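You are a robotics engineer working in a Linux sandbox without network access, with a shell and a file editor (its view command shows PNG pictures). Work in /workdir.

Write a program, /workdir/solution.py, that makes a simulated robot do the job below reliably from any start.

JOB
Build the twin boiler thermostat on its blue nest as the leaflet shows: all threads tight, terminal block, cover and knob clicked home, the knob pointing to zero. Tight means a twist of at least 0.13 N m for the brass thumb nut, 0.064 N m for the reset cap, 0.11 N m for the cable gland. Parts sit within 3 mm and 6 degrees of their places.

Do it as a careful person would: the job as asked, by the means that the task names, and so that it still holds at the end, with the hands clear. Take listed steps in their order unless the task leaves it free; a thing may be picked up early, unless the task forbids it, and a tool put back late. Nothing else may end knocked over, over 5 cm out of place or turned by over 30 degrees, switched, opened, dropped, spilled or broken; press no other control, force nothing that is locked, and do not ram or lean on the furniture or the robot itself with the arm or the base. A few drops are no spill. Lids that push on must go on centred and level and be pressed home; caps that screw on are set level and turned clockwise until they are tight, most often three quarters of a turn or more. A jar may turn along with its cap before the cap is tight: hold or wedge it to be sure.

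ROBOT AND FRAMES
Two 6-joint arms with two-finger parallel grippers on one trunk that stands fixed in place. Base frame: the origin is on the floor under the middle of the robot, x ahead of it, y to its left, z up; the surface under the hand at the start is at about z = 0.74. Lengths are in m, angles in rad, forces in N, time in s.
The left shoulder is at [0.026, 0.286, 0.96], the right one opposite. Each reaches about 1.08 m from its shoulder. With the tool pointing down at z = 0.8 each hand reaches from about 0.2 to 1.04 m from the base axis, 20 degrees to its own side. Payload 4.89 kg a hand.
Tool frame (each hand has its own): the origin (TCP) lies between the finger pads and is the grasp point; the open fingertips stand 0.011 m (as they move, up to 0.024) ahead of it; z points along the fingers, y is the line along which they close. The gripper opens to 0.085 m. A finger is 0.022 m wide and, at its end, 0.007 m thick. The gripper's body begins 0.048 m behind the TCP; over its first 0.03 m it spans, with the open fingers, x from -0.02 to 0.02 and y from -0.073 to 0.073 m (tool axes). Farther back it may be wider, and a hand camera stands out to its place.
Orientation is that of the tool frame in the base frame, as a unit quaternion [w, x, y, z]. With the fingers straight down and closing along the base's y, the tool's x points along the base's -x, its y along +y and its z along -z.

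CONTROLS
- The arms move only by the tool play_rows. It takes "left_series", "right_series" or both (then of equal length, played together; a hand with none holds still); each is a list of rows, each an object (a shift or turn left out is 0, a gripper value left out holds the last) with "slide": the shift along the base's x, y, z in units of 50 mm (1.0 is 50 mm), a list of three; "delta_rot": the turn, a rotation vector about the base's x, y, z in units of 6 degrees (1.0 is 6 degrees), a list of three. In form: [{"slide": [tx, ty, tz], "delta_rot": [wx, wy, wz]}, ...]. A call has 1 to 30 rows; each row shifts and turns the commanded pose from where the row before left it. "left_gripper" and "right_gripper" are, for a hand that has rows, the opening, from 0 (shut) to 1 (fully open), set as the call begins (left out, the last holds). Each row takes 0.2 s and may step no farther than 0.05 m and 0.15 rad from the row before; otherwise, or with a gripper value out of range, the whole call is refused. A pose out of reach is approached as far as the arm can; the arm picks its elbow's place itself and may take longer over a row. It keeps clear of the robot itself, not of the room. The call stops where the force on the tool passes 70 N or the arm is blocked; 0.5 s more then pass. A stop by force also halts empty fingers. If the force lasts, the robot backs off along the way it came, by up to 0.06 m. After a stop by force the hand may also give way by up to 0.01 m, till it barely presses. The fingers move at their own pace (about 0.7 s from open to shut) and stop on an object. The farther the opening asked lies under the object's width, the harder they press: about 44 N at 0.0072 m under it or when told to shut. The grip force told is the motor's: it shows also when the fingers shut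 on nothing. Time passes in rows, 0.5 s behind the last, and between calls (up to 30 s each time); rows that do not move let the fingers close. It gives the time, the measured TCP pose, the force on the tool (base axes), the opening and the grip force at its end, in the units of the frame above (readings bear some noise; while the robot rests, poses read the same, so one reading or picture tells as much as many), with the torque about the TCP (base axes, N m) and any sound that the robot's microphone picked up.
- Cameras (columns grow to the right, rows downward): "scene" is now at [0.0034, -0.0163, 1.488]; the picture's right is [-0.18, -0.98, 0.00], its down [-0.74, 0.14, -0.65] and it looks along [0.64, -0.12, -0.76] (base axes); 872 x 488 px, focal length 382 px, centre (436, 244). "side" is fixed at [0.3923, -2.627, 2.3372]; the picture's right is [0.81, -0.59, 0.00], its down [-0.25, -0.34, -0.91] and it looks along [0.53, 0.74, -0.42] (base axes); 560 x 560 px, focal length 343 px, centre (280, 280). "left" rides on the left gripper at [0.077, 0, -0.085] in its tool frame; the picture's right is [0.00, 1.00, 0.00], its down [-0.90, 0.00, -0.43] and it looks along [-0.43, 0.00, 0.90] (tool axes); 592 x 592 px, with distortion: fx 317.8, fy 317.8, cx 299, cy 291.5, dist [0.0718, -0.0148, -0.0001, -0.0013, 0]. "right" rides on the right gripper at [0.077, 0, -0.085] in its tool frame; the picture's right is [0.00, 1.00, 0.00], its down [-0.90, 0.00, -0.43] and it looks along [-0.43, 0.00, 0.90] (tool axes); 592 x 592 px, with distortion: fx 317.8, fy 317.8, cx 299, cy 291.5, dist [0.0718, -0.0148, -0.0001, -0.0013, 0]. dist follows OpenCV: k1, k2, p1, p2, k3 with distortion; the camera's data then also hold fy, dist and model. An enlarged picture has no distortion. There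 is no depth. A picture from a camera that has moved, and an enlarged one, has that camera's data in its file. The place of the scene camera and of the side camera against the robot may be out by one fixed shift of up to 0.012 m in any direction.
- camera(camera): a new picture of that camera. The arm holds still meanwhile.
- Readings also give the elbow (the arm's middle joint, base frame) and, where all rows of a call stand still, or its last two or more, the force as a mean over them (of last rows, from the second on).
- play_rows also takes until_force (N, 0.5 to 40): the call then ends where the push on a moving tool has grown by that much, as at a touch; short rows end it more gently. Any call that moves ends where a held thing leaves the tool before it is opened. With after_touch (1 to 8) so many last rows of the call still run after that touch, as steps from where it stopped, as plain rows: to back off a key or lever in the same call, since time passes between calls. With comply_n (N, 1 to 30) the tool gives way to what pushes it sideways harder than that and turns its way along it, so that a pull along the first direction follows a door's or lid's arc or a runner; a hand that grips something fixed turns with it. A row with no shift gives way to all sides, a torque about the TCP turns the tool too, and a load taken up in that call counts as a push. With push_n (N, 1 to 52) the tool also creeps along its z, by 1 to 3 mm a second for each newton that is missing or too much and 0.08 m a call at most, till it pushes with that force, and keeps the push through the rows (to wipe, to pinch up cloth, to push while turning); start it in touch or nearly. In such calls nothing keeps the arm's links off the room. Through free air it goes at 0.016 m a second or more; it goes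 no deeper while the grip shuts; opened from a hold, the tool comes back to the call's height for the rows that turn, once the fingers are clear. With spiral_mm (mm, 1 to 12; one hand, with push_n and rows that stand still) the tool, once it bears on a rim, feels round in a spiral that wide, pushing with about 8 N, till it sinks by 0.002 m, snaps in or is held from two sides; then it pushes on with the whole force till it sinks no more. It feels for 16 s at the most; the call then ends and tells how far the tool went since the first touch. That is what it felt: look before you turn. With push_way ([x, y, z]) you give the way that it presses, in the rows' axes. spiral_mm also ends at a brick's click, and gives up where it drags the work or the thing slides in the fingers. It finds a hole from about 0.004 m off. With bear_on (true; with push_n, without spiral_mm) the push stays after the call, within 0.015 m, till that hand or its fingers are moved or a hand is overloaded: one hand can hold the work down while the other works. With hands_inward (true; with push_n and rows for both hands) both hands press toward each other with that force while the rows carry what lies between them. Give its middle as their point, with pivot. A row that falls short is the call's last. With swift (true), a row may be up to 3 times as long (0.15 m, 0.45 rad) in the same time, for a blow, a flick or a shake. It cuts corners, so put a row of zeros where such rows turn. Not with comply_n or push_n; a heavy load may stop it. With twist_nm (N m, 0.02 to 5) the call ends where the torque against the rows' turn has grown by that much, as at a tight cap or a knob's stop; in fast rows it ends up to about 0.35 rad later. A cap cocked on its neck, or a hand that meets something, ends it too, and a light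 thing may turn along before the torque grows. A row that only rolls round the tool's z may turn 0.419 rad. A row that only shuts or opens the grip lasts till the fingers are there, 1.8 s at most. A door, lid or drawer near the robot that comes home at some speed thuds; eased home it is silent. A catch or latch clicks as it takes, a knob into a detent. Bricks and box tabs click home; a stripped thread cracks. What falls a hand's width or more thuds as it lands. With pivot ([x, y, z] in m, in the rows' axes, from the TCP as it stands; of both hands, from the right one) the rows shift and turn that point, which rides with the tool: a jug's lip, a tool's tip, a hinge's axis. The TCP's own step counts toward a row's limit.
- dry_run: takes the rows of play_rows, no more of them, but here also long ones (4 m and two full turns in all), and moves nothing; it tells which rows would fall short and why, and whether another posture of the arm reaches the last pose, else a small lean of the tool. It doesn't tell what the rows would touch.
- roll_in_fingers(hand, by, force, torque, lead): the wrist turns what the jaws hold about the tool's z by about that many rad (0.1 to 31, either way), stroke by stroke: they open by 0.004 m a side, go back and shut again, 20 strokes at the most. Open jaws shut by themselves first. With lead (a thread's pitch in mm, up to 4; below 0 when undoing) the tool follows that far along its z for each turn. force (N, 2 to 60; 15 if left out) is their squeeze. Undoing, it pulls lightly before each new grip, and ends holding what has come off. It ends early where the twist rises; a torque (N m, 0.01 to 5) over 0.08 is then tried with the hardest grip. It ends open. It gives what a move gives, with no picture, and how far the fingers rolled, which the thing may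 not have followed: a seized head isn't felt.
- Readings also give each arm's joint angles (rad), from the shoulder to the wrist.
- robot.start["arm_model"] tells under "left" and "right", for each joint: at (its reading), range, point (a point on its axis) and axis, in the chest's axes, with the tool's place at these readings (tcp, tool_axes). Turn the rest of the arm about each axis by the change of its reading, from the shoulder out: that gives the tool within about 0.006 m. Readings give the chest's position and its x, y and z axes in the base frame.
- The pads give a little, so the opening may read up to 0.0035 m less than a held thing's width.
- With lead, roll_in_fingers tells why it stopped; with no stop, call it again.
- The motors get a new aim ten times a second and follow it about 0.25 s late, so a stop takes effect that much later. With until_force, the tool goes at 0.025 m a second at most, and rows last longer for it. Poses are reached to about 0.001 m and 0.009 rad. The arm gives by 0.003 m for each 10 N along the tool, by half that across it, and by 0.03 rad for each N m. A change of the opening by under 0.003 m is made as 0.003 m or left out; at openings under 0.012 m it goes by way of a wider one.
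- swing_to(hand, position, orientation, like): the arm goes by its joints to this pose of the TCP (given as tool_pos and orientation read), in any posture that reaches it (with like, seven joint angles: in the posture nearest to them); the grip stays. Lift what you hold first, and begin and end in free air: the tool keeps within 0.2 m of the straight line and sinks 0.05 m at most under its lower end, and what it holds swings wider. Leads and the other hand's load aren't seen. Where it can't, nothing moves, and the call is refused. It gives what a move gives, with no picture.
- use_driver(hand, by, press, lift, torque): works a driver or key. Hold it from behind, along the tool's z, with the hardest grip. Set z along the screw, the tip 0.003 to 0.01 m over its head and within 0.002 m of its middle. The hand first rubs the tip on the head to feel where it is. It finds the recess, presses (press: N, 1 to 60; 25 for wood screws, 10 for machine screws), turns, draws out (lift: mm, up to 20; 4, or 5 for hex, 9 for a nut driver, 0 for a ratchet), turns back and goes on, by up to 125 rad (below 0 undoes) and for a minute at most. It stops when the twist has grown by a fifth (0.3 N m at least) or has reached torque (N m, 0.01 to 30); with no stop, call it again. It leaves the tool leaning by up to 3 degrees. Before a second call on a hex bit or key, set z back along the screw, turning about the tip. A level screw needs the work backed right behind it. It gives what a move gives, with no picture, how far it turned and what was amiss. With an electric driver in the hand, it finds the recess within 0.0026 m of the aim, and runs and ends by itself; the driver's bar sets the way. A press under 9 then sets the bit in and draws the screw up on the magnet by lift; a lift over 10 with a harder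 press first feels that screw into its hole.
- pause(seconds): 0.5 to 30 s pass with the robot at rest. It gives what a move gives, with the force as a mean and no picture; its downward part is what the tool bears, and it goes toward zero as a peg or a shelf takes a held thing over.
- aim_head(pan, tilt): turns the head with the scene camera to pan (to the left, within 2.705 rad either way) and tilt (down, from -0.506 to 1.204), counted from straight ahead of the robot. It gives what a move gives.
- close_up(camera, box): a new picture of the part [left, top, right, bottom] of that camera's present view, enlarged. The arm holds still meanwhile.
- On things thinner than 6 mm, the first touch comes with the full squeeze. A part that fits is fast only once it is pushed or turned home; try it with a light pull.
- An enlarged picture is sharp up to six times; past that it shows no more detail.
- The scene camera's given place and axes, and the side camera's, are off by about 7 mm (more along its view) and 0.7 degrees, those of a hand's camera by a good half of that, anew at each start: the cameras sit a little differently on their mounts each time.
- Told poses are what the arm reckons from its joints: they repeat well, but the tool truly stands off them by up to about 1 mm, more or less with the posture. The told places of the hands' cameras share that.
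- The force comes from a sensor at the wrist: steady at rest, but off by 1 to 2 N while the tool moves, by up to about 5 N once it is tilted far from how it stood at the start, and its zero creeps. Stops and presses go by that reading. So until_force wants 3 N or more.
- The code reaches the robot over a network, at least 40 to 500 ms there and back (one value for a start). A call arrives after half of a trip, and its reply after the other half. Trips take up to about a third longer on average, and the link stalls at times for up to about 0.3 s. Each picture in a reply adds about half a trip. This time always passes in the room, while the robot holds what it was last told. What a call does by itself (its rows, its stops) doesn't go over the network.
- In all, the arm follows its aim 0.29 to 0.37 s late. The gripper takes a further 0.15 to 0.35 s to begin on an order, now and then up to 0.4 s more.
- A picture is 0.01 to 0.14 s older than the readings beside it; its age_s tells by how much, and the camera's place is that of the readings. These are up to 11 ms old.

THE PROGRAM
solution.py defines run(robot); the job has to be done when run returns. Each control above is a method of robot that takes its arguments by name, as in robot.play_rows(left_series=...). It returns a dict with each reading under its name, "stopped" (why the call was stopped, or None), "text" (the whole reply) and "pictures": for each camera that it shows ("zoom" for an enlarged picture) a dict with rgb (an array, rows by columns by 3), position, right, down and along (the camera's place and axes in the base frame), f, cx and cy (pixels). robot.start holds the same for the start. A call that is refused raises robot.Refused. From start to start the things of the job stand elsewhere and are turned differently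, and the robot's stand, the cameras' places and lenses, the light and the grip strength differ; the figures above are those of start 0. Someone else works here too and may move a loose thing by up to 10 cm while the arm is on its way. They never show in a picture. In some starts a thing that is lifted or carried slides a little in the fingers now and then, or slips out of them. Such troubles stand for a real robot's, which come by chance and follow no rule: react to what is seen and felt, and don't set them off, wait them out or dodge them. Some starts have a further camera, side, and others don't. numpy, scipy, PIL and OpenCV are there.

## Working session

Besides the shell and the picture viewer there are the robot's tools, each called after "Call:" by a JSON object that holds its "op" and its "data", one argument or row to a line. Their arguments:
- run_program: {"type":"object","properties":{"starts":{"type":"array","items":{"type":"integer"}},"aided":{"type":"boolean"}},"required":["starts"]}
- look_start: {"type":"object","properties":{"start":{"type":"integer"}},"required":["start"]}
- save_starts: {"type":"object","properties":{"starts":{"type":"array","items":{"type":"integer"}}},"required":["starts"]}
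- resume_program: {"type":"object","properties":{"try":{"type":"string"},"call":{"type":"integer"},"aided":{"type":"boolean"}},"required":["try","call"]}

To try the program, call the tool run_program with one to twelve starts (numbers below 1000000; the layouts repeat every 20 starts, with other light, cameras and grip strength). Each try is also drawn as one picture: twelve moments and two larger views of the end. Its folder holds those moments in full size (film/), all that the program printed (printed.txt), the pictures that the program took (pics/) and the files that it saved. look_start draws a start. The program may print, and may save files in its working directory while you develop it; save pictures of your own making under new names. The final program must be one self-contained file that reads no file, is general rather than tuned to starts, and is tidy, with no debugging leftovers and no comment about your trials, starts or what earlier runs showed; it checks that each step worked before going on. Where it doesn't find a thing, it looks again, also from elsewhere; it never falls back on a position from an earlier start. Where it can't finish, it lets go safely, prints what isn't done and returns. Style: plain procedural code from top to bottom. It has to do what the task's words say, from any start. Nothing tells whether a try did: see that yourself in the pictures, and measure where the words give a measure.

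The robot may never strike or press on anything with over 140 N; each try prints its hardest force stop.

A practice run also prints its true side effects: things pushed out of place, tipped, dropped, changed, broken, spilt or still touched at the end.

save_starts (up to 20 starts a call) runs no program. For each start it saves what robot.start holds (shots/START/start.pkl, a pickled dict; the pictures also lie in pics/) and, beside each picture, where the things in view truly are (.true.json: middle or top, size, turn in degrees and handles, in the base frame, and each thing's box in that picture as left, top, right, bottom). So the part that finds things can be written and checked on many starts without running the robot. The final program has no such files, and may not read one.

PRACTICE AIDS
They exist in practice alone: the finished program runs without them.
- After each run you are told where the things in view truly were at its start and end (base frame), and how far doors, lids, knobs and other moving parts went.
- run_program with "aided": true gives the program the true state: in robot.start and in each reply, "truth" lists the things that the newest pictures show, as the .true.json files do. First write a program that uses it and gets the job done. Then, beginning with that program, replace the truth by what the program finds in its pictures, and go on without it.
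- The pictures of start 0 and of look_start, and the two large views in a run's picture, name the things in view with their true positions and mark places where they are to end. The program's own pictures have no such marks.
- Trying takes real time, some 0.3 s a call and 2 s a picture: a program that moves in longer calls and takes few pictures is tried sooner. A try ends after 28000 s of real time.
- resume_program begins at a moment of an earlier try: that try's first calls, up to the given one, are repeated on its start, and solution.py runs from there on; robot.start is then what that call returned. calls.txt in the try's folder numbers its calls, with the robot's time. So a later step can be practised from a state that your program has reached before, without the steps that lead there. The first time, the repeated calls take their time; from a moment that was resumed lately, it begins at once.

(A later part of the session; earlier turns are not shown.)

```bash
cd /workdir; cat src/70_handle.py
```

```text
# ---------------------------------------------------------------- taking a part


def part_picture(hand, kind, pose, margin=6 * MM):
    return picture_of(hand, apply(pose, kind.model.corners), margin)


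def picture_in_hand(part):
    """A picture of the held part, as taken in the frame of the tool."""
    view = part_picture(part.hand, part.kind, tool(part.hand) @ part.in_hand)
    return SimpleNamespace(**{**vars(view), 'told': CAMERA_MOUNT, 'blockers': [(view.blockers[0][0], np.eye(4))]})


def traced(part, view):
    """The held part's model with the edges that this picture shows on it in place of its own, or the model if they are few."""
    model, local = part.kind.model, inverse(eye_pose(view)) @ part.in_hand
    eye, tensor = inverse(local)[:3, 3], gradients(view.rgb, 1.5)
    samples = np.concatenate([model.skin[dot(model.normals, eye - model.skin) > 0], model.points[facing_edges(model, eye)]])
    samples = apply(local, samples[unblocked(view, model, part.in_hand, samples, [])])
    if len(samples) < 20:
        return model
    strength = np.sqrt(tensor[..., 2])
    rows, columns = np.nonzero(strength > 10)
    slope = np.arctan2(tensor[rows, columns, 1], tensor[rows, columns, 0]) / 2
    uv, normals = np.column_stack([columns, rows]), np.column_stack([np.cos(slope), np.sin(slope)])
    beside = [strength[tuple(np.clip(np.round(uv + side * normals), 0, len(strength) - 1).astype(int).T[::-1])] for side in (-1, 1)]
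    distance, nearest = cKDTree(pixels(view, samples)).query(uv)
    depth = samples[nearest, 2:]
    points = apply(inverse(local), np.column_stack([(uv - view.centre) / view.f, np.ones(len(uv))]) * depth)
    keep = np.flatnonzero((strength[rows, columns] >= np.maximum(*beside)) & (distance * depth[:, 0] / view.f < 0.7 * model.step)
                          & (np.abs(apply(part.in_hand, points)[:, 1]) < (part.width / 2 - 1) * MM))
    keep = keep[::len(keep) // 600 + 1]
    if len(keep) < 60:
        return model
    return SimpleNamespace(**{
        **vars(model), 'points': points[keep], 'tangents': np.cross(UP, normals[keep] @ np.eye(2, 3)) @ local[:3, :3],
        'faces': np.tile(unit(eye - points[keep])[:, None], (1, 2, 1)), 'sharp': np.ones(len(keep), bool),
        'weights': np.full(len(keep), 0.5), 'radii': 0 * model.radii, 'templates': {}})


def holding(part):
    return -4 < finger_gap(part.hand) - part.width < 1.5


def look_in_hand(part):
    """Measure how far the held part has slid between the fingers since the last look; None if it isn't there."""
    if not holding(part):
        return None
    view, pads = picture_in_hand(part), at(z=fingertip(part.width) - 3)
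    pitches = np.arange(-12, 13) * np.clip(1.5 * MM / part.kind.model.radius, 0.02, 0.06)
    poses = [pads @ frame(turn([0, pitch, 0])) @ inverse(pads) @ part.in_hand for pitch in pitches]
    shifts = np.array([(x, 0, z) for x in range(-12, 13) for z in range(-8, 15)]) * MM
    slid, slid_score = fit_pose(part.trace, ranked(part.trace, poses, [view], MM, shifts)[0], [view], 2 * MM,
                                [0.004, 0.0005, 0.004, 0.005, 0.1, 0.01])
    pose, score = fit_pose(part.trace, part.in_hand, [view], 0.7 * MM, [0.001, 0.0005, 0.0005, 0.005, 0.02, 0.01])
    if slid_score > score + 0.04:
        pose, score = slid, slid_score
    if score < 0.33:
        return None
    slide = apart(part.kind, pose, part.in_hand)
    if slide > 0.6 * MM:
        part.in_hand = pose
        part.trace = traced(part, view)
    return slide


def clear_pose(hand, pose, way, gap, least=0.03):
    """The nearest pose along way at which the hand is above everything, or None if the arm doesn't get there."""
    poses = np.array([shifted(pose, way * k) for k in np.arange(least, 0.3, 0.005)])
    lifts = lift_needed(hand, poses, hand_points(hand, gap), skylines(obstacles(), 0.02), 0.02, cell.table + LOWEST_FLIGHT)
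    good = np.flatnonzero((lifts == 0) & posture(hand, poses)[1])
    return poses[good[0]] if len(good) else None


def feel_to(hand, goal, force=6.0, step=0.005):
    """Go straight to goal unless something is met. Tells whether nothing was."""
    return move(hand, goal, step, until_force=force)


def withdraw(hand, way, distance, first=0.0):
    """Back a hand away, slowly at first unless a longer first step is given."""
    start = tool(hand)
    steps = np.concatenate([[0.003, 0.008, 0.017], np.arange(0.03, distance, 0.02), [distance]])
    return play(hand, [shifted(start, way * k) for k in steps[(steps >= first) & (steps <= distance)]])


def close_in(part, plan, grip, views):
    """Bring the open fingers around a part, with a last look on the way, and close them. Tells whether they hold it."""
    hand, back, before = plan.hand, -plan.take[:3, 2], part.pose
    if not move(hand, shifted(before @ grip, back * 0.05), 0.025) or not feel_to(hand, shifted(before @ grip, back * 0.015)):
        return False
    last = part_picture(hand, part.kind, part.pose)
    if not relocate(part, [last], 1.4 * MM, 0.33) or not relocate(part, [*views, last], 1.4 * MM, 0.33):
        return False
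    if not feel_to(hand, part.pose @ grip, step=0.004):
        return False
    set_gap(hand, 0)
    return holding(part)


def take(part, plan):
    """Look at a part, grip it as planned and lift it. Tells whether it is in the hand."""
    kind, hand, gap, back = part.kind, plan.hand, plan.width + 6, -plan.take[:3, 2]
    grip, planned, part.hand, part.width = inverse(part.pose) @ plan.take, part.pose, hand, plan.width
    entry = clear_pose(hand, plan.take, back, gap, 0.06)
    if entry is None or not travel(hand, entry, gap):
        part.shunned.append((hand, plan.take))
        return False
    views = [part_picture(hand, kind, part.pose, 10 * MM)]
    flips = [*kind.flips[1:] * (not kind.round), *[UPSIDE_DOWN] * part.tumbled]
    if not relocate(part, views, 3 * MM, 0.35 if part.misses else 0.52, [flip for flip in flips if flip.any()]):
        lose(part)
        return False
    if apart(kind, planned, part.pose) > 3 * MM:
        return False
    if not close_in(part, plan, grip, views):
        set_gap(hand, gap)
        withdraw(hand, back, max((entry - tool(hand))[:3, 3] @ back, 0.02))
        part.shunned.append((hand, plan.take))
        lose(part)
        return False
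    cell.held, part.in_hand = part, inverse(tool(hand)) @ part.pose
    part.base, part.shunned, part.misses, part.stuck, part.touched = None, [], 0, 0, cell.reading['t']
    view = picture_in_hand(part)
    part.in_hand, _ = refit(kind, part.in_hand, [view], 2.5 * MM, [0.0005, 0.002, 0.0002, 0.01, 0.01, 0.05])
    part.trace = traced(part, view)
    return withdraw(hand, plan.way, 0.07 if plan.way[2] > 0.99 else 0.12)


# ---------------------------------------------------------------- making a part fast

ROLL_LIMIT = 2.85


def wrist_roll(hand):
    return posture(hand, tool(hand)[None])[0][0, 5]


def wrist_twist(hand):
    """The torque against a clockwise turn about the tool's z."""
    return -tool(hand)[:3, 2] @ cell.reading[hand + '_wrist_torque']


def spin(hand, by, rest=0, **options):
    """Roll the tool about its z, then let it rest for so many rows. Gives the turns that it made."""
    start, before, count = tool(hand), wrist_roll(hand), int(abs(by) / 0.41) + 1
    play(hand, [start @ at(yaw=by * min(k + 1, count) / count) for k in range(count + rest)], **options)
    return (wrist_roll(hand) - before) / (2 * np.pi)


def regrip(part, roll, place):
    """Open the fingers, roll them round the part and grip it again with the tool at place. Gives the twist while open."""
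    hand = part.hand
    set_gap(hand, part.width + 5.5)
    spin(hand, roll - wrist_roll(hand))
    idle = wrist_twist(hand)
    play(hand, [frame(tool(hand)[:3, :3], place)] * 3, part.width - 8)
    return idle


def tighten(part, place, least):
    """Turn the part on in small steps until the twist is well over least, unless it turns freely. Gives the highest twist."""
    idle, highest = regrip(part, min(wrist_roll(part.hand), 1.0), place), 0.0
    for step in range(26):
        spin(part.hand, 0.06, rest=2)
        highest = max(highest, wrist_twist(part.hand) - idle)
        if highest > least + 0.045 or step > 7 and highest < 0.05:
            break
    return highest


def screw_down(part):
    """Turn the held part down its thread, stroke by stroke, and tighten it. If that fails, take it off again and say so."""
    hand, (turns, pitch, least) = part.hand, THREADS[part.kind.name]
    start, turned = tool(hand)[:3, 3], 0.0
    for _ in range(2 * turns + 2):
        turned += spin(hand, ROLL_LIMIT - wrist_roll(hand), twist_nm=0.09)
        place = start - min(turned, turns) * pitch * MM * UP
        if cell.reading['stopped'] or turned > turns:
            highest = tighten(part, place - 1.5 * MM * UP * (part.kind.name == 'nut'), least)
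            if highest > 0.6 * least and turned > 0.6 * turns:
                highest = highest if highest > 1.1 * least else tighten(part, place - 2.5 * MM * UP, least)
                cell.doubts += [f'a {part.kind.name} took a twist of only {highest:.3f} N m'] * int(highest < least)
                return True
            if highest > least:
                break
        regrip(part, -ROLL_LIMIT, place)
        if not holding(part):
            return False
    order('roll_in_fingers', hand=hand, by=-min(2 * np.pi * (turned + 1), 31), force=40, lead=-pitch)
    set_gap(hand, 0)
    return False


def clicked():
    return any('snap' in sound or 'click' in sound for sound in cell.sounds)


def press_on(part, place):
    """Press on top of a part that is not held, with the fingers shut."""
    hand, top = part.hand, part.pose[2, 3] + (71.2 * MM if part.kind.name == 'cover' else part.kind.model.high[2])
    touch = frame(tool(hand)[:3, :3], (*place[:2], top + fingertip(0) * MM))
    if travel(hand, shifted(touch, 0.03 * UP), 0) and not feel_to(hand, shifted(touch, -0.004 * UP), step=0.004):
        play(hand, [tool(hand)] * 12, push_n=50)
    withdraw(hand, UP, 0.07, 0.03)


# ---------------------------------------------------------------- putting a part down


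def base_picture(hand, part, wanted):
    """A picture of what lies around the place where a part is wanted."""
    reach = 0.8 * min(part.kind.model.radius + 0.04, 0.1)
    corners = reach * np.array(list(product((-1, 1), (-1, 1), (0,)))) @ cell.nest[:3, :3].T
    return picture_of(hand, apply(wanted, part.kind.model.middle) + corners, 0.01)


def lookout(part, wanted, things):
    """A pose above the place where the held part is wanted from which the camera sees past the part."""
    points = points_near(things, wanted[:3, 3], part.kind.model.radius + 0.03)[::20]
    for side in (0, 0.05, -0.05, 0.09, -0.09, 0.13, -0.13, 0):
        pose = clear_pose(part.hand, wanted @ inverse(part.in_hand) @ frame(pos=(0, side, 0)), UP, part.width)
        if pose is not None:
            back = inverse(pose @ part.in_hand)
            if not len(points) or hidden(part.kind.model, apply(back, points), apply(back @ pose, CAMERA_MOUNT[:3, 3])).mean() < 0.3:
                break
    return pose


def hover_height(model, pose, things):
    """How far above this pose a part is still 5 mm from the things that it goes onto."""
    points = points_near(things, apply(pose, model.middle), model.radius + 0.1)
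    for height in np.arange(0.1, 0.008, -0.001):
        if clearance(model, apply(inverse(shifted(pose, height * UP)), points), 6 * MM).min(initial=1) < 5 * MM:
            return height + MM
    return 0.008


def bring(part, plan):
    """Carry the held part to just above its place and line it up. Gives the pose that it is to have there, or None."""
    hand, wanted, things = part.hand, plan.wanted, base_things(plan.target.base)
    pose = lookout(part, wanted, things)
    if pose is None or not travel(hand, pose):
        return None
    views, height = [], hover_height(part.kind.model, wanted, things)
    for closer in (True, False):
        slide = look_in_hand(part)
        if slide is None:
            return None
        if slide > 1.5 * MM and plan.target.seat and part.slides < 2:
            part.slides += 1
            return None
        if things:
            views.append(base_picture(hand, part, wanted))
            motion, _ = fit_group(things, frame(pos=plan.wanted[:3, 3]), views, 2.5 * MM, [0.002, 0.002, 0.0001, 0.0005, 0.0005, 0.01])
            wanted = motion @ plan.wanted
        goal = shifted(wanted @ inverse(part.in_hand), height * UP)
        if closer and not (travel(hand, shifted(goal, 0.015 * UP)) and feel_to(hand, goal)):
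            return None
    return wanted if move(hand, goal) else None


def height_over(part, wanted):
    return (tool(part.hand)[2, 3] - (wanted @ inverse(part.in_hand))[2, 3]) / MM


def insert(part, wanted, plan):
    """Let the held part down into its place, feeling for the way in if it catches. Tells whether it went in."""
    hand, name = part.hand, part.kind.name if plan.target.seat else None
    proud = THREADS[name][0] * THREADS[name][1] if name in THREADS else CLICKS.get(name, 0)
    feel_to(hand, shifted(wanted @ inverse(part.in_hand), -(0.007 + plan.target.drop) * UP), 8 if plan.target.base else 4, 0.0035)
    if not plan.target.base or not holding(part):
        return holding(part) and height_over(part, wanted) < 6
    if height_over(part, wanted) > proud + (1.3 if name in ('bezel', 'gland') else 2.2) or part.jams:
        play(hand, [tool(hand)] * 3, push_n=10, spiral_mm=4, push_way=[0, 0, -1])
    return holding(part) and height_over(part, wanted) < proud + 2.5


def let_go(part):
    """Open the fingers and draw them away from the part."""
    hand, pressing = part.hand, abs(cell.reading[part.hand + '_ft_force'][2]) > 6
    part.pose, cell.held = tool(hand) @ part.in_hand, None
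    set_gap(hand, part.width + 6)
    withdraw(hand, -tool(hand)[:3, 2], 0.07, 0.03 if pressing else 0)


def stayed(part, wanted):
    """Look whether a part that was let go lies where it was wanted; if not, it counts as lost."""
    for again in (False, True):
        part.pose = wanted
        views = pictures_around(apply(wanted, part.kind.model.middle), max(part.kind.model.radius, 0.05)) if again \
            else [part_picture(part.hand, part.kind, wanted, 10 * MM)]
        if relocate(part, views, 3 * MM, 0.33 if again else 0.45) and apart(part.kind, part.pose, wanted) < (3 + again) * MM:
            return True
    part.tumbled = True
    lose(part)
    return False


def put(part, plan):
    """Set the held part down as planned, make it fast if this is its seat, and look whether it stayed there."""
    hand, name = part.hand, part.kind.name if plan.target.seat else None
    for _ in range(2):
        wanted, cell.sounds = bring(part, plan), []
        if wanted is None:
            return False
        if insert(part, wanted, plan):
            break
        part.jams += 1
        withdraw(hand, UP, 0.03 + max(part.kind.model.high[2], 0.01))
    else:
        return False
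    if name in THREADS and not screw_down(part):
        part.jams += 1
        withdraw(hand, UP, 0.05)
        return False
    if name in CLICKS:
        play(hand, [tool(hand)] * 10, push_n=35)
    let_go(part)
    part.base = plan.target.base
    if name in CLICKS and not clicked():
        press_on(part, apply(wanted, [-12 * MM * (name == 'cover'), 0, 0]))
    if not stayed(part, shifted(wanted, -plan.target.drop * UP)):
        return False
    if name in CLICKS and not clicked():
        part.presses += 1
        if part.presses < 2:
            return False
        cell.doubts.append(f'the {name} was not heard to click')
    if plan.target.seat:
        part.pose, part.seated = plan.wanted, True
    return True


def set_aside(part):
    """Free the hand of a part that could not be put where it was wanted, or note that it has fallen."""
    hand = part.hand
    set_gap(hand, 0)
    plan = holding(part) and plan_for_held(part, obstacles())
    if plan:
        put(part, plan)
    if cell.held is None:
        return
    if finger_gap(hand) > 2:
        for spot in free_spots(obstacles()):
            goal = frame(tool(hand)[:3, :3], spot)
            above = clear_pose(hand, goal, UP, part.width)
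            if above is not None and travel(hand, above):
                feel_to(hand, goal, 5)
                break
    let_go(part)
    part.tumbled = True
    lose(part)
```

```bash
cd /workdir; cat dev/harness.py dev/env.py dev/vw.py dev/ov.py dev/sub.py dev/build.sh dev/mock.py dev/mockall.sh dev/noplan.py dev/world.py
```

```text
# ================================================================ DEV HARNESS
import os, sys, pickle, time, glob
sys.path.insert(0,'/workdir/dev')
np.set_printoptions(precision=2,suppress=True,linewidth=170)
_src=open('/workdir/dev/env.py').read(); exec(_src[_src.index('def overlay'):_src.index('def rectify')])
H=SimpleNamespace(cmd={},n=0,t=0,log=open('log.txt','w'),pic=0,start=int(os.getcwd().split('start')[-1].split('_')[0]),t0=time.time(),last=None)
os.makedirs('ov',exist_ok=True); os.makedirs('vw',exist_ok=True)
_print=print
def print(*a,**k):
    _print(*a,**k); _print(*a,file=H.log,flush=True)
def log(*a): _print(*a,file=H.log,flush=True)
_order=order
def order(name,**a):
    hh=a.get('hand') or a.get('camera') or ('left' if 'left_series' in a else 'right')
    raw=lambda:frame(Rotation.from_quat(np.roll(cell.reading[hh+'_orientation'],-1)).as_matrix(),cell.reading[hh+'_tool_pos'])
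    if hh in SIDE and hh not in H.cmd: H.cmd[hh]=raw()
    r=_order(name,**a); err=''
    if hh in SIDE:
        for row in a.get(hh+'_series',[]): H.cmd[hh]=frame(turn(np.radians(6*np.array(row.get('delta_rot',[0,0,0.]))))@H.cmd[hh][:3,:3],H.cmd[hh][:3,3]+.05*np.array(row.get('slide',[0,0,0.])))
        err=f"e{(raw()-H.cmd[hh])[:3,3]*1000}{np.degrees(rotvec(raw()[:3,:3]@H.cmd[hh][:3,:3].T))}"
        if r['stopped'] or 'push_n' in a or name=='roll_in_fingers' or np.linalg.norm((raw()-H.cmd[hh])[:3,3])>.005: H.cmd[hh]=raw(); err+='!'
        if name=='close_up': log('      pic',err)
    H.n+=1; H.t=r.get('t',H.t); H.last=r
    if name!='close_up':
        h=a.get('hand') or ('left' if 'left_series' in a else 'right')
        rest={k:(len(v) if k.endswith('series') else round(v,3) if isinstance(v,float) else v) for k,v in a.items()}
        extra={k:v for k,v in r.items() if not k.startswith(('left','right','chest','head','pictures','text','truth')) and k!='t' and v}
        p=apply(inverse(cell.nest),tool(h)[:3,3])*1000 if cell.nest is not None else 0
        log(f"    #{H.n} {H.t:.1f} {name} {rest} -> {p} F{np.array(r[h+'_ft_force']).round(1)} Tz{r[h+'_wrist_torque'][2]:.3f} gap{finger_gap(h):.1f} g{r[h+'_gripper_force']:.0f} {err}",{k:str(v)[:90] for k,v in extra.items()} or '')
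        if name!='play_rows' or 'push_n' in a or 'twist_nm' in a or 'ound' in r['text'] or ('!' in err and not r['stopped']): log('       |',' / '.join(l for l in r['text'].split('\n') if not l.startswith(('left_','right_','chest','head','t:','truth')))[:700])
    return r
MODELS={id(k.model):n for n,k in KINDS.items()}; MODELS.update({id(m):n for n,(m,_) in FIXTURES.items()})
def delta(new,old,model):
    d=(apply(new,model.middle)-apply(old,model.middle))*1000; return f"d{d} r{np.degrees(rotvec(new[:3,:3]@old[:3,:3].T))}"
def snap(tag,view,items,others=()):
    im=overlay(view,items,None,420,others,k=1,rad=9); cv2.putText(im,f'{H.n} {tag}',(3,14),0,.5,(0,255,255),1,cv2.LINE_AA)
    H.pic+=1; cv2.imwrite(f'ov/{H.n:04d}_{H.pic:04d}_{tag.split()[0]}.jpg',im,[cv2.IMWRITE_JPEG_QUALITY,85])
def dump(tag,**kw):
    def enc(x):
        if isinstance(x,SimpleNamespace) and hasattr(x,'rgb'):
            return dict(view=1,png=cv2.imencode('.jpg',x.rgb[...,::-1],[cv2.IMWRITE_JPEG_QUALITY,97,cv2.IMWRITE_JPEG_SAMPLING_FACTOR,cv2.IMWRITE_JPEG_SAMPLING_FACTOR_444])[1],f=x.f,centre=x.centre,told=x.told,camera=x.camera,blockers=enc(x.blockers),tool=getattr(x,'tool',None),gap=finger_gap(x.camera) if x.camera in SIDE else 0)
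        if isinstance(x,SimpleNamespace) and hasattr(x,'slabs'): return ('model',MODELS.get(id(x),'leaflet' if x is LEAFLET else 'panel' if x is BACK_PANEL else 'room' if x is LEAFLET_ROOM else 'gripper'))
        if isinstance(x,(list,tuple)): return [enc(y) for y in x]
        return x
    pickle.dump(dict({k:enc(v) for k,v in kw.items()},mount=dict(MOUNT_ERROR),cream=dict(CREAM),nest=cell.nest),open(f'vw/{H.n:04d}_{H.pic:04d}_{tag}.pkl','wb'))
def where(kind,pose):
    q=inverse(cell.nest)@pose; return f"{(apply(q,kind.model.middle)*1000).round(0)} up{q[2,:3].round(2)}"
def stamp(): return f"[{H.n} t{H.t:.0f} r{time.time()-H.t0:.0f}]"
def wrap():
    def deco(g):
        name=g.__name__[2:]; f=globals()[name]
        def w(*a,**k): return g(f,*a,**k)
        globals()[name]=w
    return deco
def caller(k=3): return sys._getframe(k).f_code.co_name
def parts_state(): return [{**{k:v for k,v in vars(p).items() if k!='trace'},'kind':p.kind.name} for p in cell.parts]
H.quiet=False
@wrap()
def w_refit(f,kind,pose,views,reach,spread,others=()):
    new,s=f(kind,pose,views,reach,spread,others); ride=views[-1].told is CAMERA_MOUNT
    log(f"      fit {kind.name}{' in hand' if ride else ''} v{len(views)} {delta(new,pose,kind.model)} s{s:.2f}"+(f" at {apply(new,kind.model.middle)*1000}" if ride else ''))
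    if not H.quiet:
        snap(f"{kind.name}{' hand' if ride else ''} {s:.2f}",views[-1],[(kind.model,new)],others); dump(kind.name,views=views,pose=pose,new=new,others=others,ride=ride)
    return new,s
@wrap()
def w_fit_group(f,things,pivot,views,reach,spread,others=()):
    m,s=f(things,pivot,views,reach,spread,others)
    if caller()!='fit_pose':
        log(f"      group v{len(views)} d{(apply(m,pivot[:3,3])-pivot[:3,3])*1000} r{np.degrees(rotvec(m[:3,:3]))} s{s:.2f}")
        snap(f'group {s:.2f}',views[-1],[(a,m@b) for a,b in things]); dump('group',views=views,things=things,pivot=pivot,motion=m)
    elif caller(4)=='look_in_hand': H.scores.append(s)
    return m,s
@wrap()
def w_picture_in_hand(f,part):
    H.view=f(part); return H.view
@wrap()
def w_look_in_hand(f,part):
    H.scores=[]; old,trace=part.in_hand,part.trace; H.view=None; s=f(part)
    msg=f"      in hand {part.kind.name} slide {s if s is None else round(s*1000,2)} scores {np.array(H.scores)} {delta(part.in_hand,old,part.kind.model)} n{len(trace.points)}{'' if trace is not part.kind.model else ' MODEL'} gap{finger_gap(part.hand):.1f}"
    (print if s is None or s>.6*MM else log)(msg)
    if H.view is not None: snap(f'trace {part.kind.name} {s}',H.view,[(trace,part.in_hand)]); dump('trace',views=[H.view],kind=part.kind.name,old=old,new=part.in_hand,width=part.width)
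    return s
@wrap()
def w_plan_move(f,part,goals,things):
    t=time.time(); m=f(part,goals,things)
    tl=lambda T:f"{np.degrees(np.arccos(min(1,-T[2,2]))):.0f}"
    if m is None: print(' ',stamp(),'NO PLAN',part.kind.name,where(part.kind,part.pose),f'{time.time()-t:.0f}s'); dump('noplan',parts=parts_state(),leaflet=cell.walls[0][1],index=[p is part for p in cell.parts].index(True))
    else: print(f"  {stamp()} {part.kind.name} {where(part.kind,part.pose)} {m.hand} w{m.width:.0f} z{apply(inverse(part.pose)@m.take,[0,0,fingertip(m.width)*MM])[2]*1000:.1f} {tl(m.take)}>{tl(m.leave)} way{m.way[2]:.1f} to {'SEAT' if m.target.seat else m.target.base or where(part.kind,m.target.pose)} {time.time()-t:.0f}s")
    return m
@wrap()
def w_take(f,part,plan):
    r=f(part,plan)
    if not r: print('   ',stamp(),'TAKE FAILED',part.kind.name,'lost' if part.pose is None else 'held' if cell.held else 'replan')
    return r
@wrap()
def w_put(f,part,plan):
    r=f(part,plan)
    if not r: print('   ',stamp(),'PUT FAILED',part.kind.name,'lost' if part.pose is None else 'held' if cell.held else 'down')
    return r
@wrap()
def w_height_over(f,part,wanted):
    h=f(part,wanted); H.heights.append(round(h,2)); return h
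@wrap()
def w_insert(f,part,wanted,plan):
    H.heights=[]; n=H.n; r=f(part,wanted,plan); off=(tool(part.hand)@part.in_hand-wanted)[:2,3]*1000
    (log if r and H.n-n<2 and not plan.target.seat else print)(f"      insert {part.kind.name} {r} h{list(dict.fromkeys(map(float,H.heights)))} off{off} calls{H.n-n}"); return r
@wrap()
def w_tighten(f,part,place,least):
    n=H.n; r=f(part,place,least); print(f"      tighten {part.kind.name} {r:.3f} calls{H.n-n}"); return r
@wrap()
def w_spin(f,hand,by,rest=0,**k):
    r=f(hand,by,rest,**k)
    if 'twist_nm' in k: H.turned=getattr(H,'turned',0)+r
    return r
@wrap()
def w_screw_down(f,part):
    H.turned=0; r=f(part); print(f"      screw {part.kind.name} {r} turned {H.turned:.2f}"); return r
@wrap()
def w_stayed(f,part,wanted):
    r=f(part,wanted); (log if r else print)(f"      stayed {part.kind.name} {r}",delta(part.pose,wanted,part.kind.model) if r else '',[s for s in cell.sounds if s]); return r
@wrap()
def w_search(f,kind,views,low,high,known,anyhow=False):
    t=time.time(); r=f(kind,views,low,high,known,anyhow)
    (log if r and not H.surveyed and r.edges>.5 else print)(f"      search {kind.name}{' anyhow' if anyhow else ''} {time.time()-t:.0f}s",f"e{r.edges:.2f} c{r.colours:.2f} {where(kind,r.pose)}" if r else None)
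    if r:
        m=kind.model; v=max(views_of(m,r.pose,views),key=lambda v:len(sampled_skin(v,m,r.pose,known)[0])/len(m.skin)+share_in_view(v,m,r.pose))
        H.pic+=1; cv2.imwrite(f'ov/{H.n:04d}_{H.pic:04d}_search.jpg',overlay(v,[(m,r.pose)],1.3,420,known,rad=9),[cv2.IMWRITE_JPEG_QUALITY,85])
    return r
H.surveyed=False
@wrap()
def w_take_stock(f,views,low,high,wanted=None):
    dump('stock',views=views,low=low,high=high,parts=parts_state(),leaflet=cell.walls[0][1],wanted=wanted and wanted.kind.name,offset=dict(cell.offset))
    before=[p.pose for p in cell.parts]; H.quiet=True; f(views,low,high,wanted); H.quiet=False
    for p,b in zip(cell.parts,before):
        if b is not None and (p.pose is None or apart(p.kind,p.pose,b)>2*MM): print('      stock:',p.kind.name,'was',where(p.kind,b),'now',p.pose is not None and where(p.kind,p.pose))
@wrap()
def w_look_for(f,part):
    print('   ',stamp(),'LOOK FOR',part.kind.name,part.near if part.near is None else (apply(inverse(cell.nest),part.near)*1000).round(),'tumbled'*part.tumbled); f(part)
    print('   ',stamp(),'->',part.pose is not None and where(part.kind,part.pose))
@wrap()
def w_set_aside(f,part):
    print('   ',stamp(),'SET ASIDE',part.kind.name,f'gap{finger_gap(part.hand):.1f}'); f(part)
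@wrap()
def w_press_on(f,part,place):
    print('   ',stamp(),'PRESS ON',part.kind.name); f(part,place)
@wrap()
def w_calibrate(f,hand,views):
    r=f(hand,views); print('calibrate',hand,len(views),f'{r[1]:.2f}',MOUNT_ERROR[hand][:3,3]*1000,np.degrees(rotvec(MOUNT_ERROR[hand][:3,:3]))); return r
@wrap()
def w_next_move(f,parts,seat):
    checkpoint()
    if H.t>H.limit or os.path.exists('/workdir/STOP'): raise SystemExit('time guard')
    return f(parts,seat)
H.limit=2600
def checkpoint():
    st={k:v for k,v in vars(cell).items() if k not in('robot','parts','walls','fixtures','reading')}
    st['parts']=parts_state(); st['leaflet']=cell.walls[0][1]
    os.makedirs('/workdir/keep/ck',exist_ok=True); pickle.dump((st,dict(MOUNT_ERROR),dict(CREAM),H.n),open(f'/workdir/keep/ck/{H.start}_{H.t:.2f}.pkl','wb'))
    log(f'CHECKPOINT call {H.n} t {H.t:.2f}')
def restore(robot):
    H.t=robot.start['t']
    if H.t==0: return False
    f=min(glob.glob(f'/workdir/keep/ck/{H.start}_*.pkl'),key=lambda f:abs(float(f.split('_')[-1][:-4])-H.t)); print('restore',f,H.t)
    st,m,c,H.n=pickle.load(open(f,'rb')); MOUNT_ERROR.update(m); CREAM.update(c); lf=st.pop('leaflet'); parts=st.pop('parts'); vars(cell).update(st); set_nest(cell.nest)
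    cell.walls=[(LEAFLET,lf),(BACK_PANEL,cell.nest)]; cell.parts=[SimpleNamespace(**{**vars(new_part(None)),**p,'kind':KINDS[p['kind']]}) for p in parts]
    return True
def rss():
    import resource; return resource.getrusage(resource.RUSAGE_SELF).ru_maxrss//1024
@wrap()
def w_survey_bench(f):
    r=restore(cell.robot) or f(); H.skip=sum(p.seated for p in cell.parts); H.surveyed=True
    print(stamp(),'surveyed',r,'missing',[p.kind.name for p in cell.parts if p.pose is None],'rss',rss(),'nest',cell.nest[:3,3],np.degrees(rotvec(cell.nest[:3,:3]))[2].round(1)); return r
@wrap()
def w_build_in(f,kind,seat):
    if H.skip: H.skip-=1; return True
    for _ in range(2):
        try: return f(kind,seat)
        except Exception:
            import traceback; print('EXCEPTION',traceback.format_exc())
            if cell.held is not None: set_aside(cell.held)
    return False
@wrap()
def w_run(f,robot):
    try: f(robot)
    except SystemExit as e: print('ABORT',e)
    print(stamp(),'end rss',rss())
"""dev: exec the source files into one namespace"""
import glob,sys,pickle,time,os,json
sys.path.insert(0,'/workdir/dev')
for _f in sorted(glob.glob('/workdir/src/*.py')): exec(compile(open(_f).read(),_f,'exec'))
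np.set_printoptions(precision=3,suppress=True,linewidth=170)
from sheet import sheet
def overlay(view,items,crop=None,size=None,others=(),k=2,col=(255,0,255),rad=12):
    im=cv2.resize(view.rgb[...,::-1],None,fx=k,fy=k,interpolation=cv2.INTER_CUBIC); U=[np.zeros((0,2))]
    for model,pose in items:
        local=inverse(eye_pose(view))@pose
        ch=facing_edges(model,inverse(local)[:3,3]); ch=ch[unblocked(view,model,pose,model.points[ch],[o for o in items if o[1] is not pose]+list(others))]
        U.append((pixels(view,apply(local,model.points[ch]))+.5)*k-.5)
    U=np.concatenate(U)
    lo=np.zeros(2,int); hi=np.array(im.shape[1::-1])
    if crop and len(U):
        c=(U.min(0)+U.max(0))/2; r=min((U.max(0)-U.min(0)).max()/2*float(crop)*1.1+8,hi.min()/2); lo=np.clip(c-r,0,hi-2*r).astype(int); hi=lo+int(2*r)
    im=im[lo[1]:hi[1],lo[0]:hi[0]]; s=(size or 592)/im.shape[1]; im=cv2.resize(im,None,fx=s,fy=s,interpolation=cv2.INTER_AREA if s<1 else cv2.INTER_CUBIC)
    for u in (U-lo+.5)*s-.5: cv2.circle(im,tuple((u*16).round().astype(int).tolist()),rad,col,-1,cv2.LINE_AA,4)
    return im
def rectify(view,pose,xr,yr,k,z=0):
    X,Y=np.meshgrid(np.arange(xr[0],xr[1],1/k),np.arange(yr[1],yr[0],-1/k)); P=np.stack([X,Y,X*0+z],-1)*MM
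    return lookup(view.rgb,pixels(view,apply(inverse(eye_pose(view))@pose,P)))[...,::-1].copy()
def load_survey(s):
    d=pickle.load(open(f'/workdir/keep/survey/{s}.pkl','rb'))
    for i,v in enumerate(d['views']):
        v.rgb=cv2.imdecode(v.png,1)[...,::-1].copy(); v.i=i; v.whole=None
        if v.camera in SIDE: v.blockers=[(gripper_shape(round(v.gap),6),v.tool)]
    return d
def survey(L):
    d=load_survey(L); cal=pickle.load(open(f'/workdir/keep/survey/cal{L}.pkl','rb'))
    for h in cal: MOUNT_ERROR[h]=cal[h][0]
    N=cal['right'][1].copy(); N[:3,3]=(N[:3,3]+cal['left'][1][:3,3])/2; set_nest(N); cell.table=N[2,3]
    d['vs']=[v for v in d['views'] if v.tag in('survey','near')]
    for v in d['views']:
        if v.camera in SIDE: v.told=shifted(v.told,N[:3,3]-cal[v.camera][1][:3,3]); v.blockers=[(m,shifted(p,N[:3,3]-cal[v.camera][1][:3,3])) for m,p in v.blockers]
    d['truth']=json.load(open(f'/workdir/shots/{L}/pics/000_scene.true.json'))['things']
    return d
LAYOUTS=(0,1,2,3,4,5,6,7,8,9,12,16)
exec(open('/workdir/dev/env.py').read())
def model_of(n): return KINDS[n].model if n in KINDS else FIXTURES[n][0] if n in FIXTURES else {'leaflet':LEAFLET,'panel':BACK_PANEL,'room':LEAFLET_ROOM}[n]
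def loadvw(f):
    d=pickle.load(open(f,'rb')); MOUNT_ERROR.update(d['mount']); CREAM.update(d['cream']); set_nest(d['nest']); cell.table=d['nest'][2,3]
    def dec(x,gap=0):
        if isinstance(x,dict) and x.get('view'):
            v=SimpleNamespace(**x); v.rgb=cv2.imdecode(x['png'],1)[...,::-1].copy(); v.cache={}; v.whole=None; v.blockers=dec(x['blockers'],x['gap'])
            if np.allclose(v.told,CAMERA_MOUNT): v.told=CAMERA_MOUNT
            return v
        if isinstance(x,tuple) and x[0]=='model': return gripper_shape(round(gap),6) if x[1]=='gripper' else model_of(x[1])
        if isinstance(x,list): return [dec(y,gap) for y in x]
        return x
    out=SimpleNamespace(**{k:dec(v) for k,v in d.items()}); out.name=f.split('_')[-1][:-4]; out.n=int(os.path.basename(f)[:4]); out.f=f
    return out
def files(run,name='*'): return sorted(glob.glob(f'/workdir/runs/{run}*/vw/*_{name}.pkl'))
import sys,glob,cv2,os
sys.path.insert(0,'/workdir/dev')
from sheet import sheet
d=glob.glob(f'/workdir/runs/{sys.argv[1]}*')[0] if not os.path.isdir('/workdir/runs/'+sys.argv[1]) else '/workdir/runs/'+sys.argv[1]
a,b=int(sys.argv[2]),int(sys.argv[3]); pat=sys.argv[4] if len(sys.argv)>4 else ''
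F=[f for f in sorted(glob.glob(d+'/ov/*.jpg')) if a<=int(os.path.basename(f)[:4])<=b and pat in os.path.basename(f)]
F=list({os.path.basename(f)[:4]:f for f in F}.values())
n=len(F); sheet([cv2.imread(f) for f in F],'/workdir/view/s.jpg',4 if n<=12 else 5 if n<=20 else 6 if n<=30 else 8,420 if n<=12 else 360 if n<=20 else 300 if n<=30 else 240)
def sub(f,a,b,n=1):
    f=f if f.startswith('/') else '/workdir/'+f
    s=open(f).read(); assert a in s,(f,a); open(f,'w').write(s.replace(a,b) if n==0 else s.replace(a,b,n))
def between(f,a,b,new):
    """replace from the start of a up to (not including) b; b=None: to the end"""
    f=f if f.startswith('/') else '/workdir/'+f
    s=open(f).read(); i=s.index(a); j=len(s) if b is None else s.index(b,i+1); open(f,'w').write(s[:i]+new+s[j:])
#!/bin/bash
# build.sh [main file] [extra python line]
cd /workdir; cat src/*.py > solution.py
if [ -n "$1" ]; then cat dev/harness.py dev/$1.py >> solution.py; echo "$2" >> solution.py; fi
python3 -m py_compile solution.py
"""logic smoke test: kinematic fake robot, vision stubbed, random failures"""
exec(open('/workdir/dev/env.py').read())
import random,collections
L=int(sys.argv[1]); P=float(sys.argv[2]); random.seed(int(sys.argv[3]) if len(sys.argv)>3 else 0)
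bad=lambda k=1:random.random()<P*k
class R:
    class Refused(Exception): pass
    def __init__(s):
        s.start=pickle.load(open(f'/workdir/shots/{L}/start.pkl','rb')); s.t=0; s.n=0; s.turned=0
        s.T={h:frame(Rotation.from_quat(np.roll(s.start[h+'_orientation'],-1)).as_matrix(),s.start[h+'_tool_pos']) for h in SIDE}; s.gap={h:.085 for h in SIDE}
    def rep(s,stopped=None,tq=0,**k):
        s.n+=1; r=dict(stopped=stopped,t=s.t,pictures={},**k)
        for h in SIDE: r.update({h+'_tool_pos':s.T[h][:3,3].tolist(),h+'_orientation':np.roll(Rotation.from_matrix(s.T[h][:3,:3]).as_quat(),1).tolist(),h+'_finger_gap':s.gap[h],h+'_ft_force':[0,0,0],h+'_wrist_torque':[0,0,tq]})
        return r
    def play_rows(s,**a):
        h='left' if 'left_series' in a else 'right'; rows=a[h+'_series']; assert 1<=len(rows)<=30; st=None; s.t+=.7+.2*len(rows); json.dumps(a)
        if h+'_gripper' in a:
            g=a[h+'_gripper']*.085; p=cell.held or s.part
            s.gap[h]=g if p is None or g>p.width*MM else 0 if s.gap[h]==0 or bad(.3) and not cell.held else p.width*MM
        for r in rows:
            d=np.array(r['slide'])*.05; w=np.radians(6*np.array(r['delta_rot'])); roll=np.linalg.norm(np.cross(w,s.T[h][:3,2]))<1e-3 and np.linalg.norm(d)<1e-6
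            assert np.linalg.norm(d)<=.05 and np.linalg.norm(w)<=(.419 if roll else .15),(d,w)
            s.T[h]=frame(turn(w)@s.T[h][:3,:3],s.T[h][:3,3]+d)
            if 'twist_nm' in a:
                s.turned+=np.linalg.norm(w)
                if s.turned>THREADS[cell.held.kind.name][0]*6.28 or bad(.02): st='twist'; break
        if cell.held is None: s.turned=0
        if 'until_force' in a and sys._getframe(5).f_code.co_name in('insert','press_on'):
            s.T[h][2,3]+=.007+(.008 if bad(2) else 0); st='force'
        elif 'until_force' in a and bad(.2): st='force'
        if cell.held and 'until_force' not in a and len(rows)>4 and 'twist_nm' not in a and bad(.1): s.gap[h]=0; st='left the tool'; print('   DROP')
        if 'spiral_mm' in a and bad(5): s.T[h][2,3]-=.008
        return s.rep(st,.2 if cell.held and s.gap[h]<(cell.held.width+1)*MM and (s.turned>THREADS.get(cell.held.kind.name,(99,))[0]*6.28 or bad(.1)) else 0,**({'heard':'snap'} if 'push_n' in a and not bad(4) else {}))
    def roll_in_fingers(s,**a): json.dumps(a); assert abs(a['by'])<=31; print('   undo',a); s.turned=0; return s.rep()
    def close_up(s,camera,box):
        s.t+=.3; E=s.T[camera]@CAMERA_MOUNT; json.dumps(box); assert min(box)>=0 and max(box)<=592
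        r=s.rep(); r['pictures']={'zoom':dict(rgb=np.zeros((8,8,3),np.uint8),position=E[:3,3],right=E[:3,0],down=E[:3,1],along=E[:3,2],f=600,cx=4,cy=4)}; return r
robot=R(); robot.part=None
if os.path.exists(f'/workdir/keep/survey/state{L}.pkl'):
    _d=pickle.load(open(f'/workdir/keep/survey/state{L}.pkl','rb')); lf,found,N=_d['leaflet'],_d['parts'],_d['nest']; cal={h:(0,N) for h in SIDE}
else: cal=pickle.load(open(f'/workdir/keep/survey/cal{L}.pkl','rb')); lf,found=pickle.load(open(f'/workdir/keep/survey/found{L}.pkl','rb'))
calibrate=lambda h,v:(print('cal',h,len(v)) or cal[h][1],.7); balance=lambda h,v:0; find_leaflet=lambda v:lf; find_nest=lambda v:cal['right'][1]
fit_pose_real=fit_pose
def refit(kind,pose,views,*a): return pose,(.2 if bad(.5) else .8)
colour_score=lambda *a:1; traced=lambda p,v:None; views_of=lambda *a:[]
def look_in_hand(p): return None if not holding(p) or bad(.3) else .003 if bad() else 0
_fg=fit_group
def fit_group(things,*a): return _fg(things,*a) if not cell.parts else (np.eye(4),.8)
def search(kind,views,low,high,known,anyhow=False):
    assert len(views)>=2,len(views)
    for n,p in found:
        if n==kind.name and overlap(kind.model,p,known)<.003 and not any(np.allclose(p[:2,3],q[:2,3],atol=.003) for m,q in known if m is kind.model):
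            return SimpleNamespace(pose=p,edges=.7,score=1) if not bad() else None
_take=take
def take(part,plan):
    robot.part=part; r=_take(part,plan); print(f'[{robot.n} t{robot.t:.0f} r{time.time()-t0:.0f}]',part.kind.name,plan.hand,'->',plan.target.base,'ok' if r else 'TAKE FAILED',flush=True); return r
for _n in('set_aside','look_for','press_on','move_away','pictures_around','bench_pictures'):
    def _w(f,n):
        def g(*a): r=f(*a); print('   ',n,a[0].kind.name if a and hasattr(a[0],'kind') else '',len(r) if isinstance(r,list) else ''); return r
        return g
    globals()[_n]=_w(globals()[_n],_n)
_cp=clear_pose
def clear_pose(hand,pose,way,gap,least=.03):
    r=_cp(hand,pose,way,gap,least)
    if r is None and sys._getframe(1).f_code.co_name=='take':
        poses=np.array([shifted(pose,way*k) for k in np.arange(least,0.3,0.02)]); q,able,_=posture(hand,poses)
        print('    noentry way',way.round(2),'lifts',(1000*lift_needed(hand,poses,hand_points(hand,gap),skylines(obstacles(),0.02),0.02,cell.table+LOWEST_FLIGHT)).round(),'able',able*1,q[0].round(2),q[-1].round(2))
    return r
_rt=route
def route(*a):
    r=_rt(*a)
    if r is None: print('    noroute',a[0],posture(a[0],np.array(a[1:3]))[0].round(2).tolist())
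    return r
_nm=next_move
def next_move(parts,seat):
    r=_nm(parts,seat)
    if r[1] is None or r[0].kind is not parts[0].kind:
        f=f'/tmp/noplan{L}_{robot.n}.pkl'; print('    dump',f)
        pickle.dump(dict(parts=[{**{k:v for k,v in vars(p).items() if k!='trace'},'kind':p.kind.name} for p in cell.parts],leaflet=cell.walls[0][1],index=[p is parts[0] for p in cell.parts].index(True),nest=cell.nest),open(f,'wb'))
    return r
t0=time.time(); run(robot)
import resource; print('rss',resource.getrusage(0).ru_maxrss//1024)
#!/bin/bash
# mockall.sh P seed layouts...
cd /workdir; export OMP_NUM_THREADS=1 OPENBLAS_NUM_THREADS=1; P=$1; S=$2; shift; shift
printf '%s\n' "$@" | xargs -P2 -I{} sh -c "timeout 500 python3 dev/mock.py {} $P $S > /tmp/mk{}.txt 2>&1"
for L in "$@"; do echo "== $L: $(grep -c ' ok' /tmp/mk$L.txt) $(grep -v ' ok' /tmp/mk$L.txt | grep -v -e '^cal' -e bench_pic -e pictures_around| tr -s ' ' | tr '\n' ';' | cut -c1-600) || $(grep 'None ok' /tmp/mk$L.txt | awk '{print $4}' | tr '\n' ' ') $(grep ' ok' /tmp/mk$L.txt | tail -1)"; done
exec(open('/workdir/dev/world.py').read())
def load_state(f):
    d=pickle.load(open(f,'rb')); set_nest(d['nest']); cell.table=d['nest'][2,3]; cell.walls=[(LEAFLET,d['leaflet']),(BACK_PANEL,cell.nest)]
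    cell.parts=[SimpleNamespace(**{**vars(new_part(None)),**p,'kind':KINDS[p['kind']]}) for p in d['parts']]; return cell.parts[d['index']]
def name_of(p): return ([n for n,(m,q) in cell.fixtures.items() if q is p]+[q.kind.name for q in cell.parts if q.pose is p]+['wall'])[0]
_w=way_out
def way_out(kind,stop,tp,width,others):
    r=_w(kind,stop,tp,width,others)
    if r is None:
        around=[thing for thing in others if not any(thing[1] is pose for _, pose in base_things(stop.base))]
        swept=np.array([shifted(tp,UP*k) for k in np.arange(0.004,0.12,0.006)])
        print('    no way',stop.base,'slack' if stop.slack else '',tl(tp),'part:',[name_of(p) for m,p in around if not part_passes(kind.model,stop.pose,UP,[(m,p)],-stop.slack if stop.slack else 1.5*MM)],
              'hand:',[name_of(p) for m,p in others if room_for_gripper(swept,width+6,width+3,points_near([(m,p)],tp[:3,3],.25)).min()<=.5])
    return r
if __name__=='__main__':
  for f in sys.argv[1:]:
    part=load_state(f); kind=part.kind; g=grasps_of(kind); things=obstacles(part); maps=skylines(things,.005); print(f,kind.name,where(kind,part.pose),part.base)
    s=stop_at(part.pose); rate_stop(kind,g,s,things,maps); ok=np.isfinite(s.costs).any(axis=2); print('  source ok',ok.sum(1),'leans',np.unique(np.degrees(g.leans[ok.any(0)]).round()))
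    if not ok.any():
        for t in things:
            s=stop_at(part.pose); rest=[o for o in things if o is not t]; rate_stop(kind,g,s,rest,skylines(rest,.005))
            if np.isfinite(s.costs).any(): print('    free without',name_of(t[1]))
    seat=cell.nest@ON_NEST@STEPS[sum(p.seated for p in cell.parts)][1]
    s2=stop_at(seat,'nest',True); rate_stop(kind,g,s2,things,maps); oks=np.isfinite(s2.costs).any(axis=2); print('  seat ok',oks.sum(1),[np.unique(np.degrees(g.leans[o]).round()) for o in oks],'common',(ok&oks).sum(1))
    for r in resting_stops(kind,things)[:3]:
        rate_stop(kind,g,r,things,maps); ok2=np.isfinite(r.costs).any(axis=2); print('   ',r.base,ok2.sum(1),[np.unique(np.degrees(g.leans[o]).round()) for o in ok2],'common',(ok&ok2).sum(1),'with seat',(ok2&oks).sum(1))
    m=plan_move(part,[s2],things); print('  plan',m and (m.hand,m.target.base))
exec(open('/workdir/dev/env.py').read())
def world(L):
    cal=pickle.load(open(f'/workdir/keep/survey/cal{L}.pkl','rb')); N=cal['right'][1].copy(); N[:3,3]=(N[:3,3]+cal['left'][1][:3,3])/2; set_nest(N); cell.table=N[2,3]
    lf,found=pickle.load(open(f'/workdir/keep/survey/found{L}.pkl','rb'))
    cell.walls=[(LEAFLET,lf),(BACK_PANEL,N)]; cell.parts=[new_part(KINDS[n]) for n,p in found]
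    for q,(n,p) in zip(cell.parts,found): q.pose=p
def where(kind,pose):
    q=inverse(cell.nest)@pose; return f"{(apply(q,kind.model.middle)*1000).round(0)} up{q[2,:3].round(2)} z{q[:3,2].round(2)}"
def tl(T): return f"{np.degrees(np.arccos(min(1,-T[2,2]))):.0f}{'^' if T[2,0]>.1 else 'v' if T[2,0]<-.1 else ''}"
```

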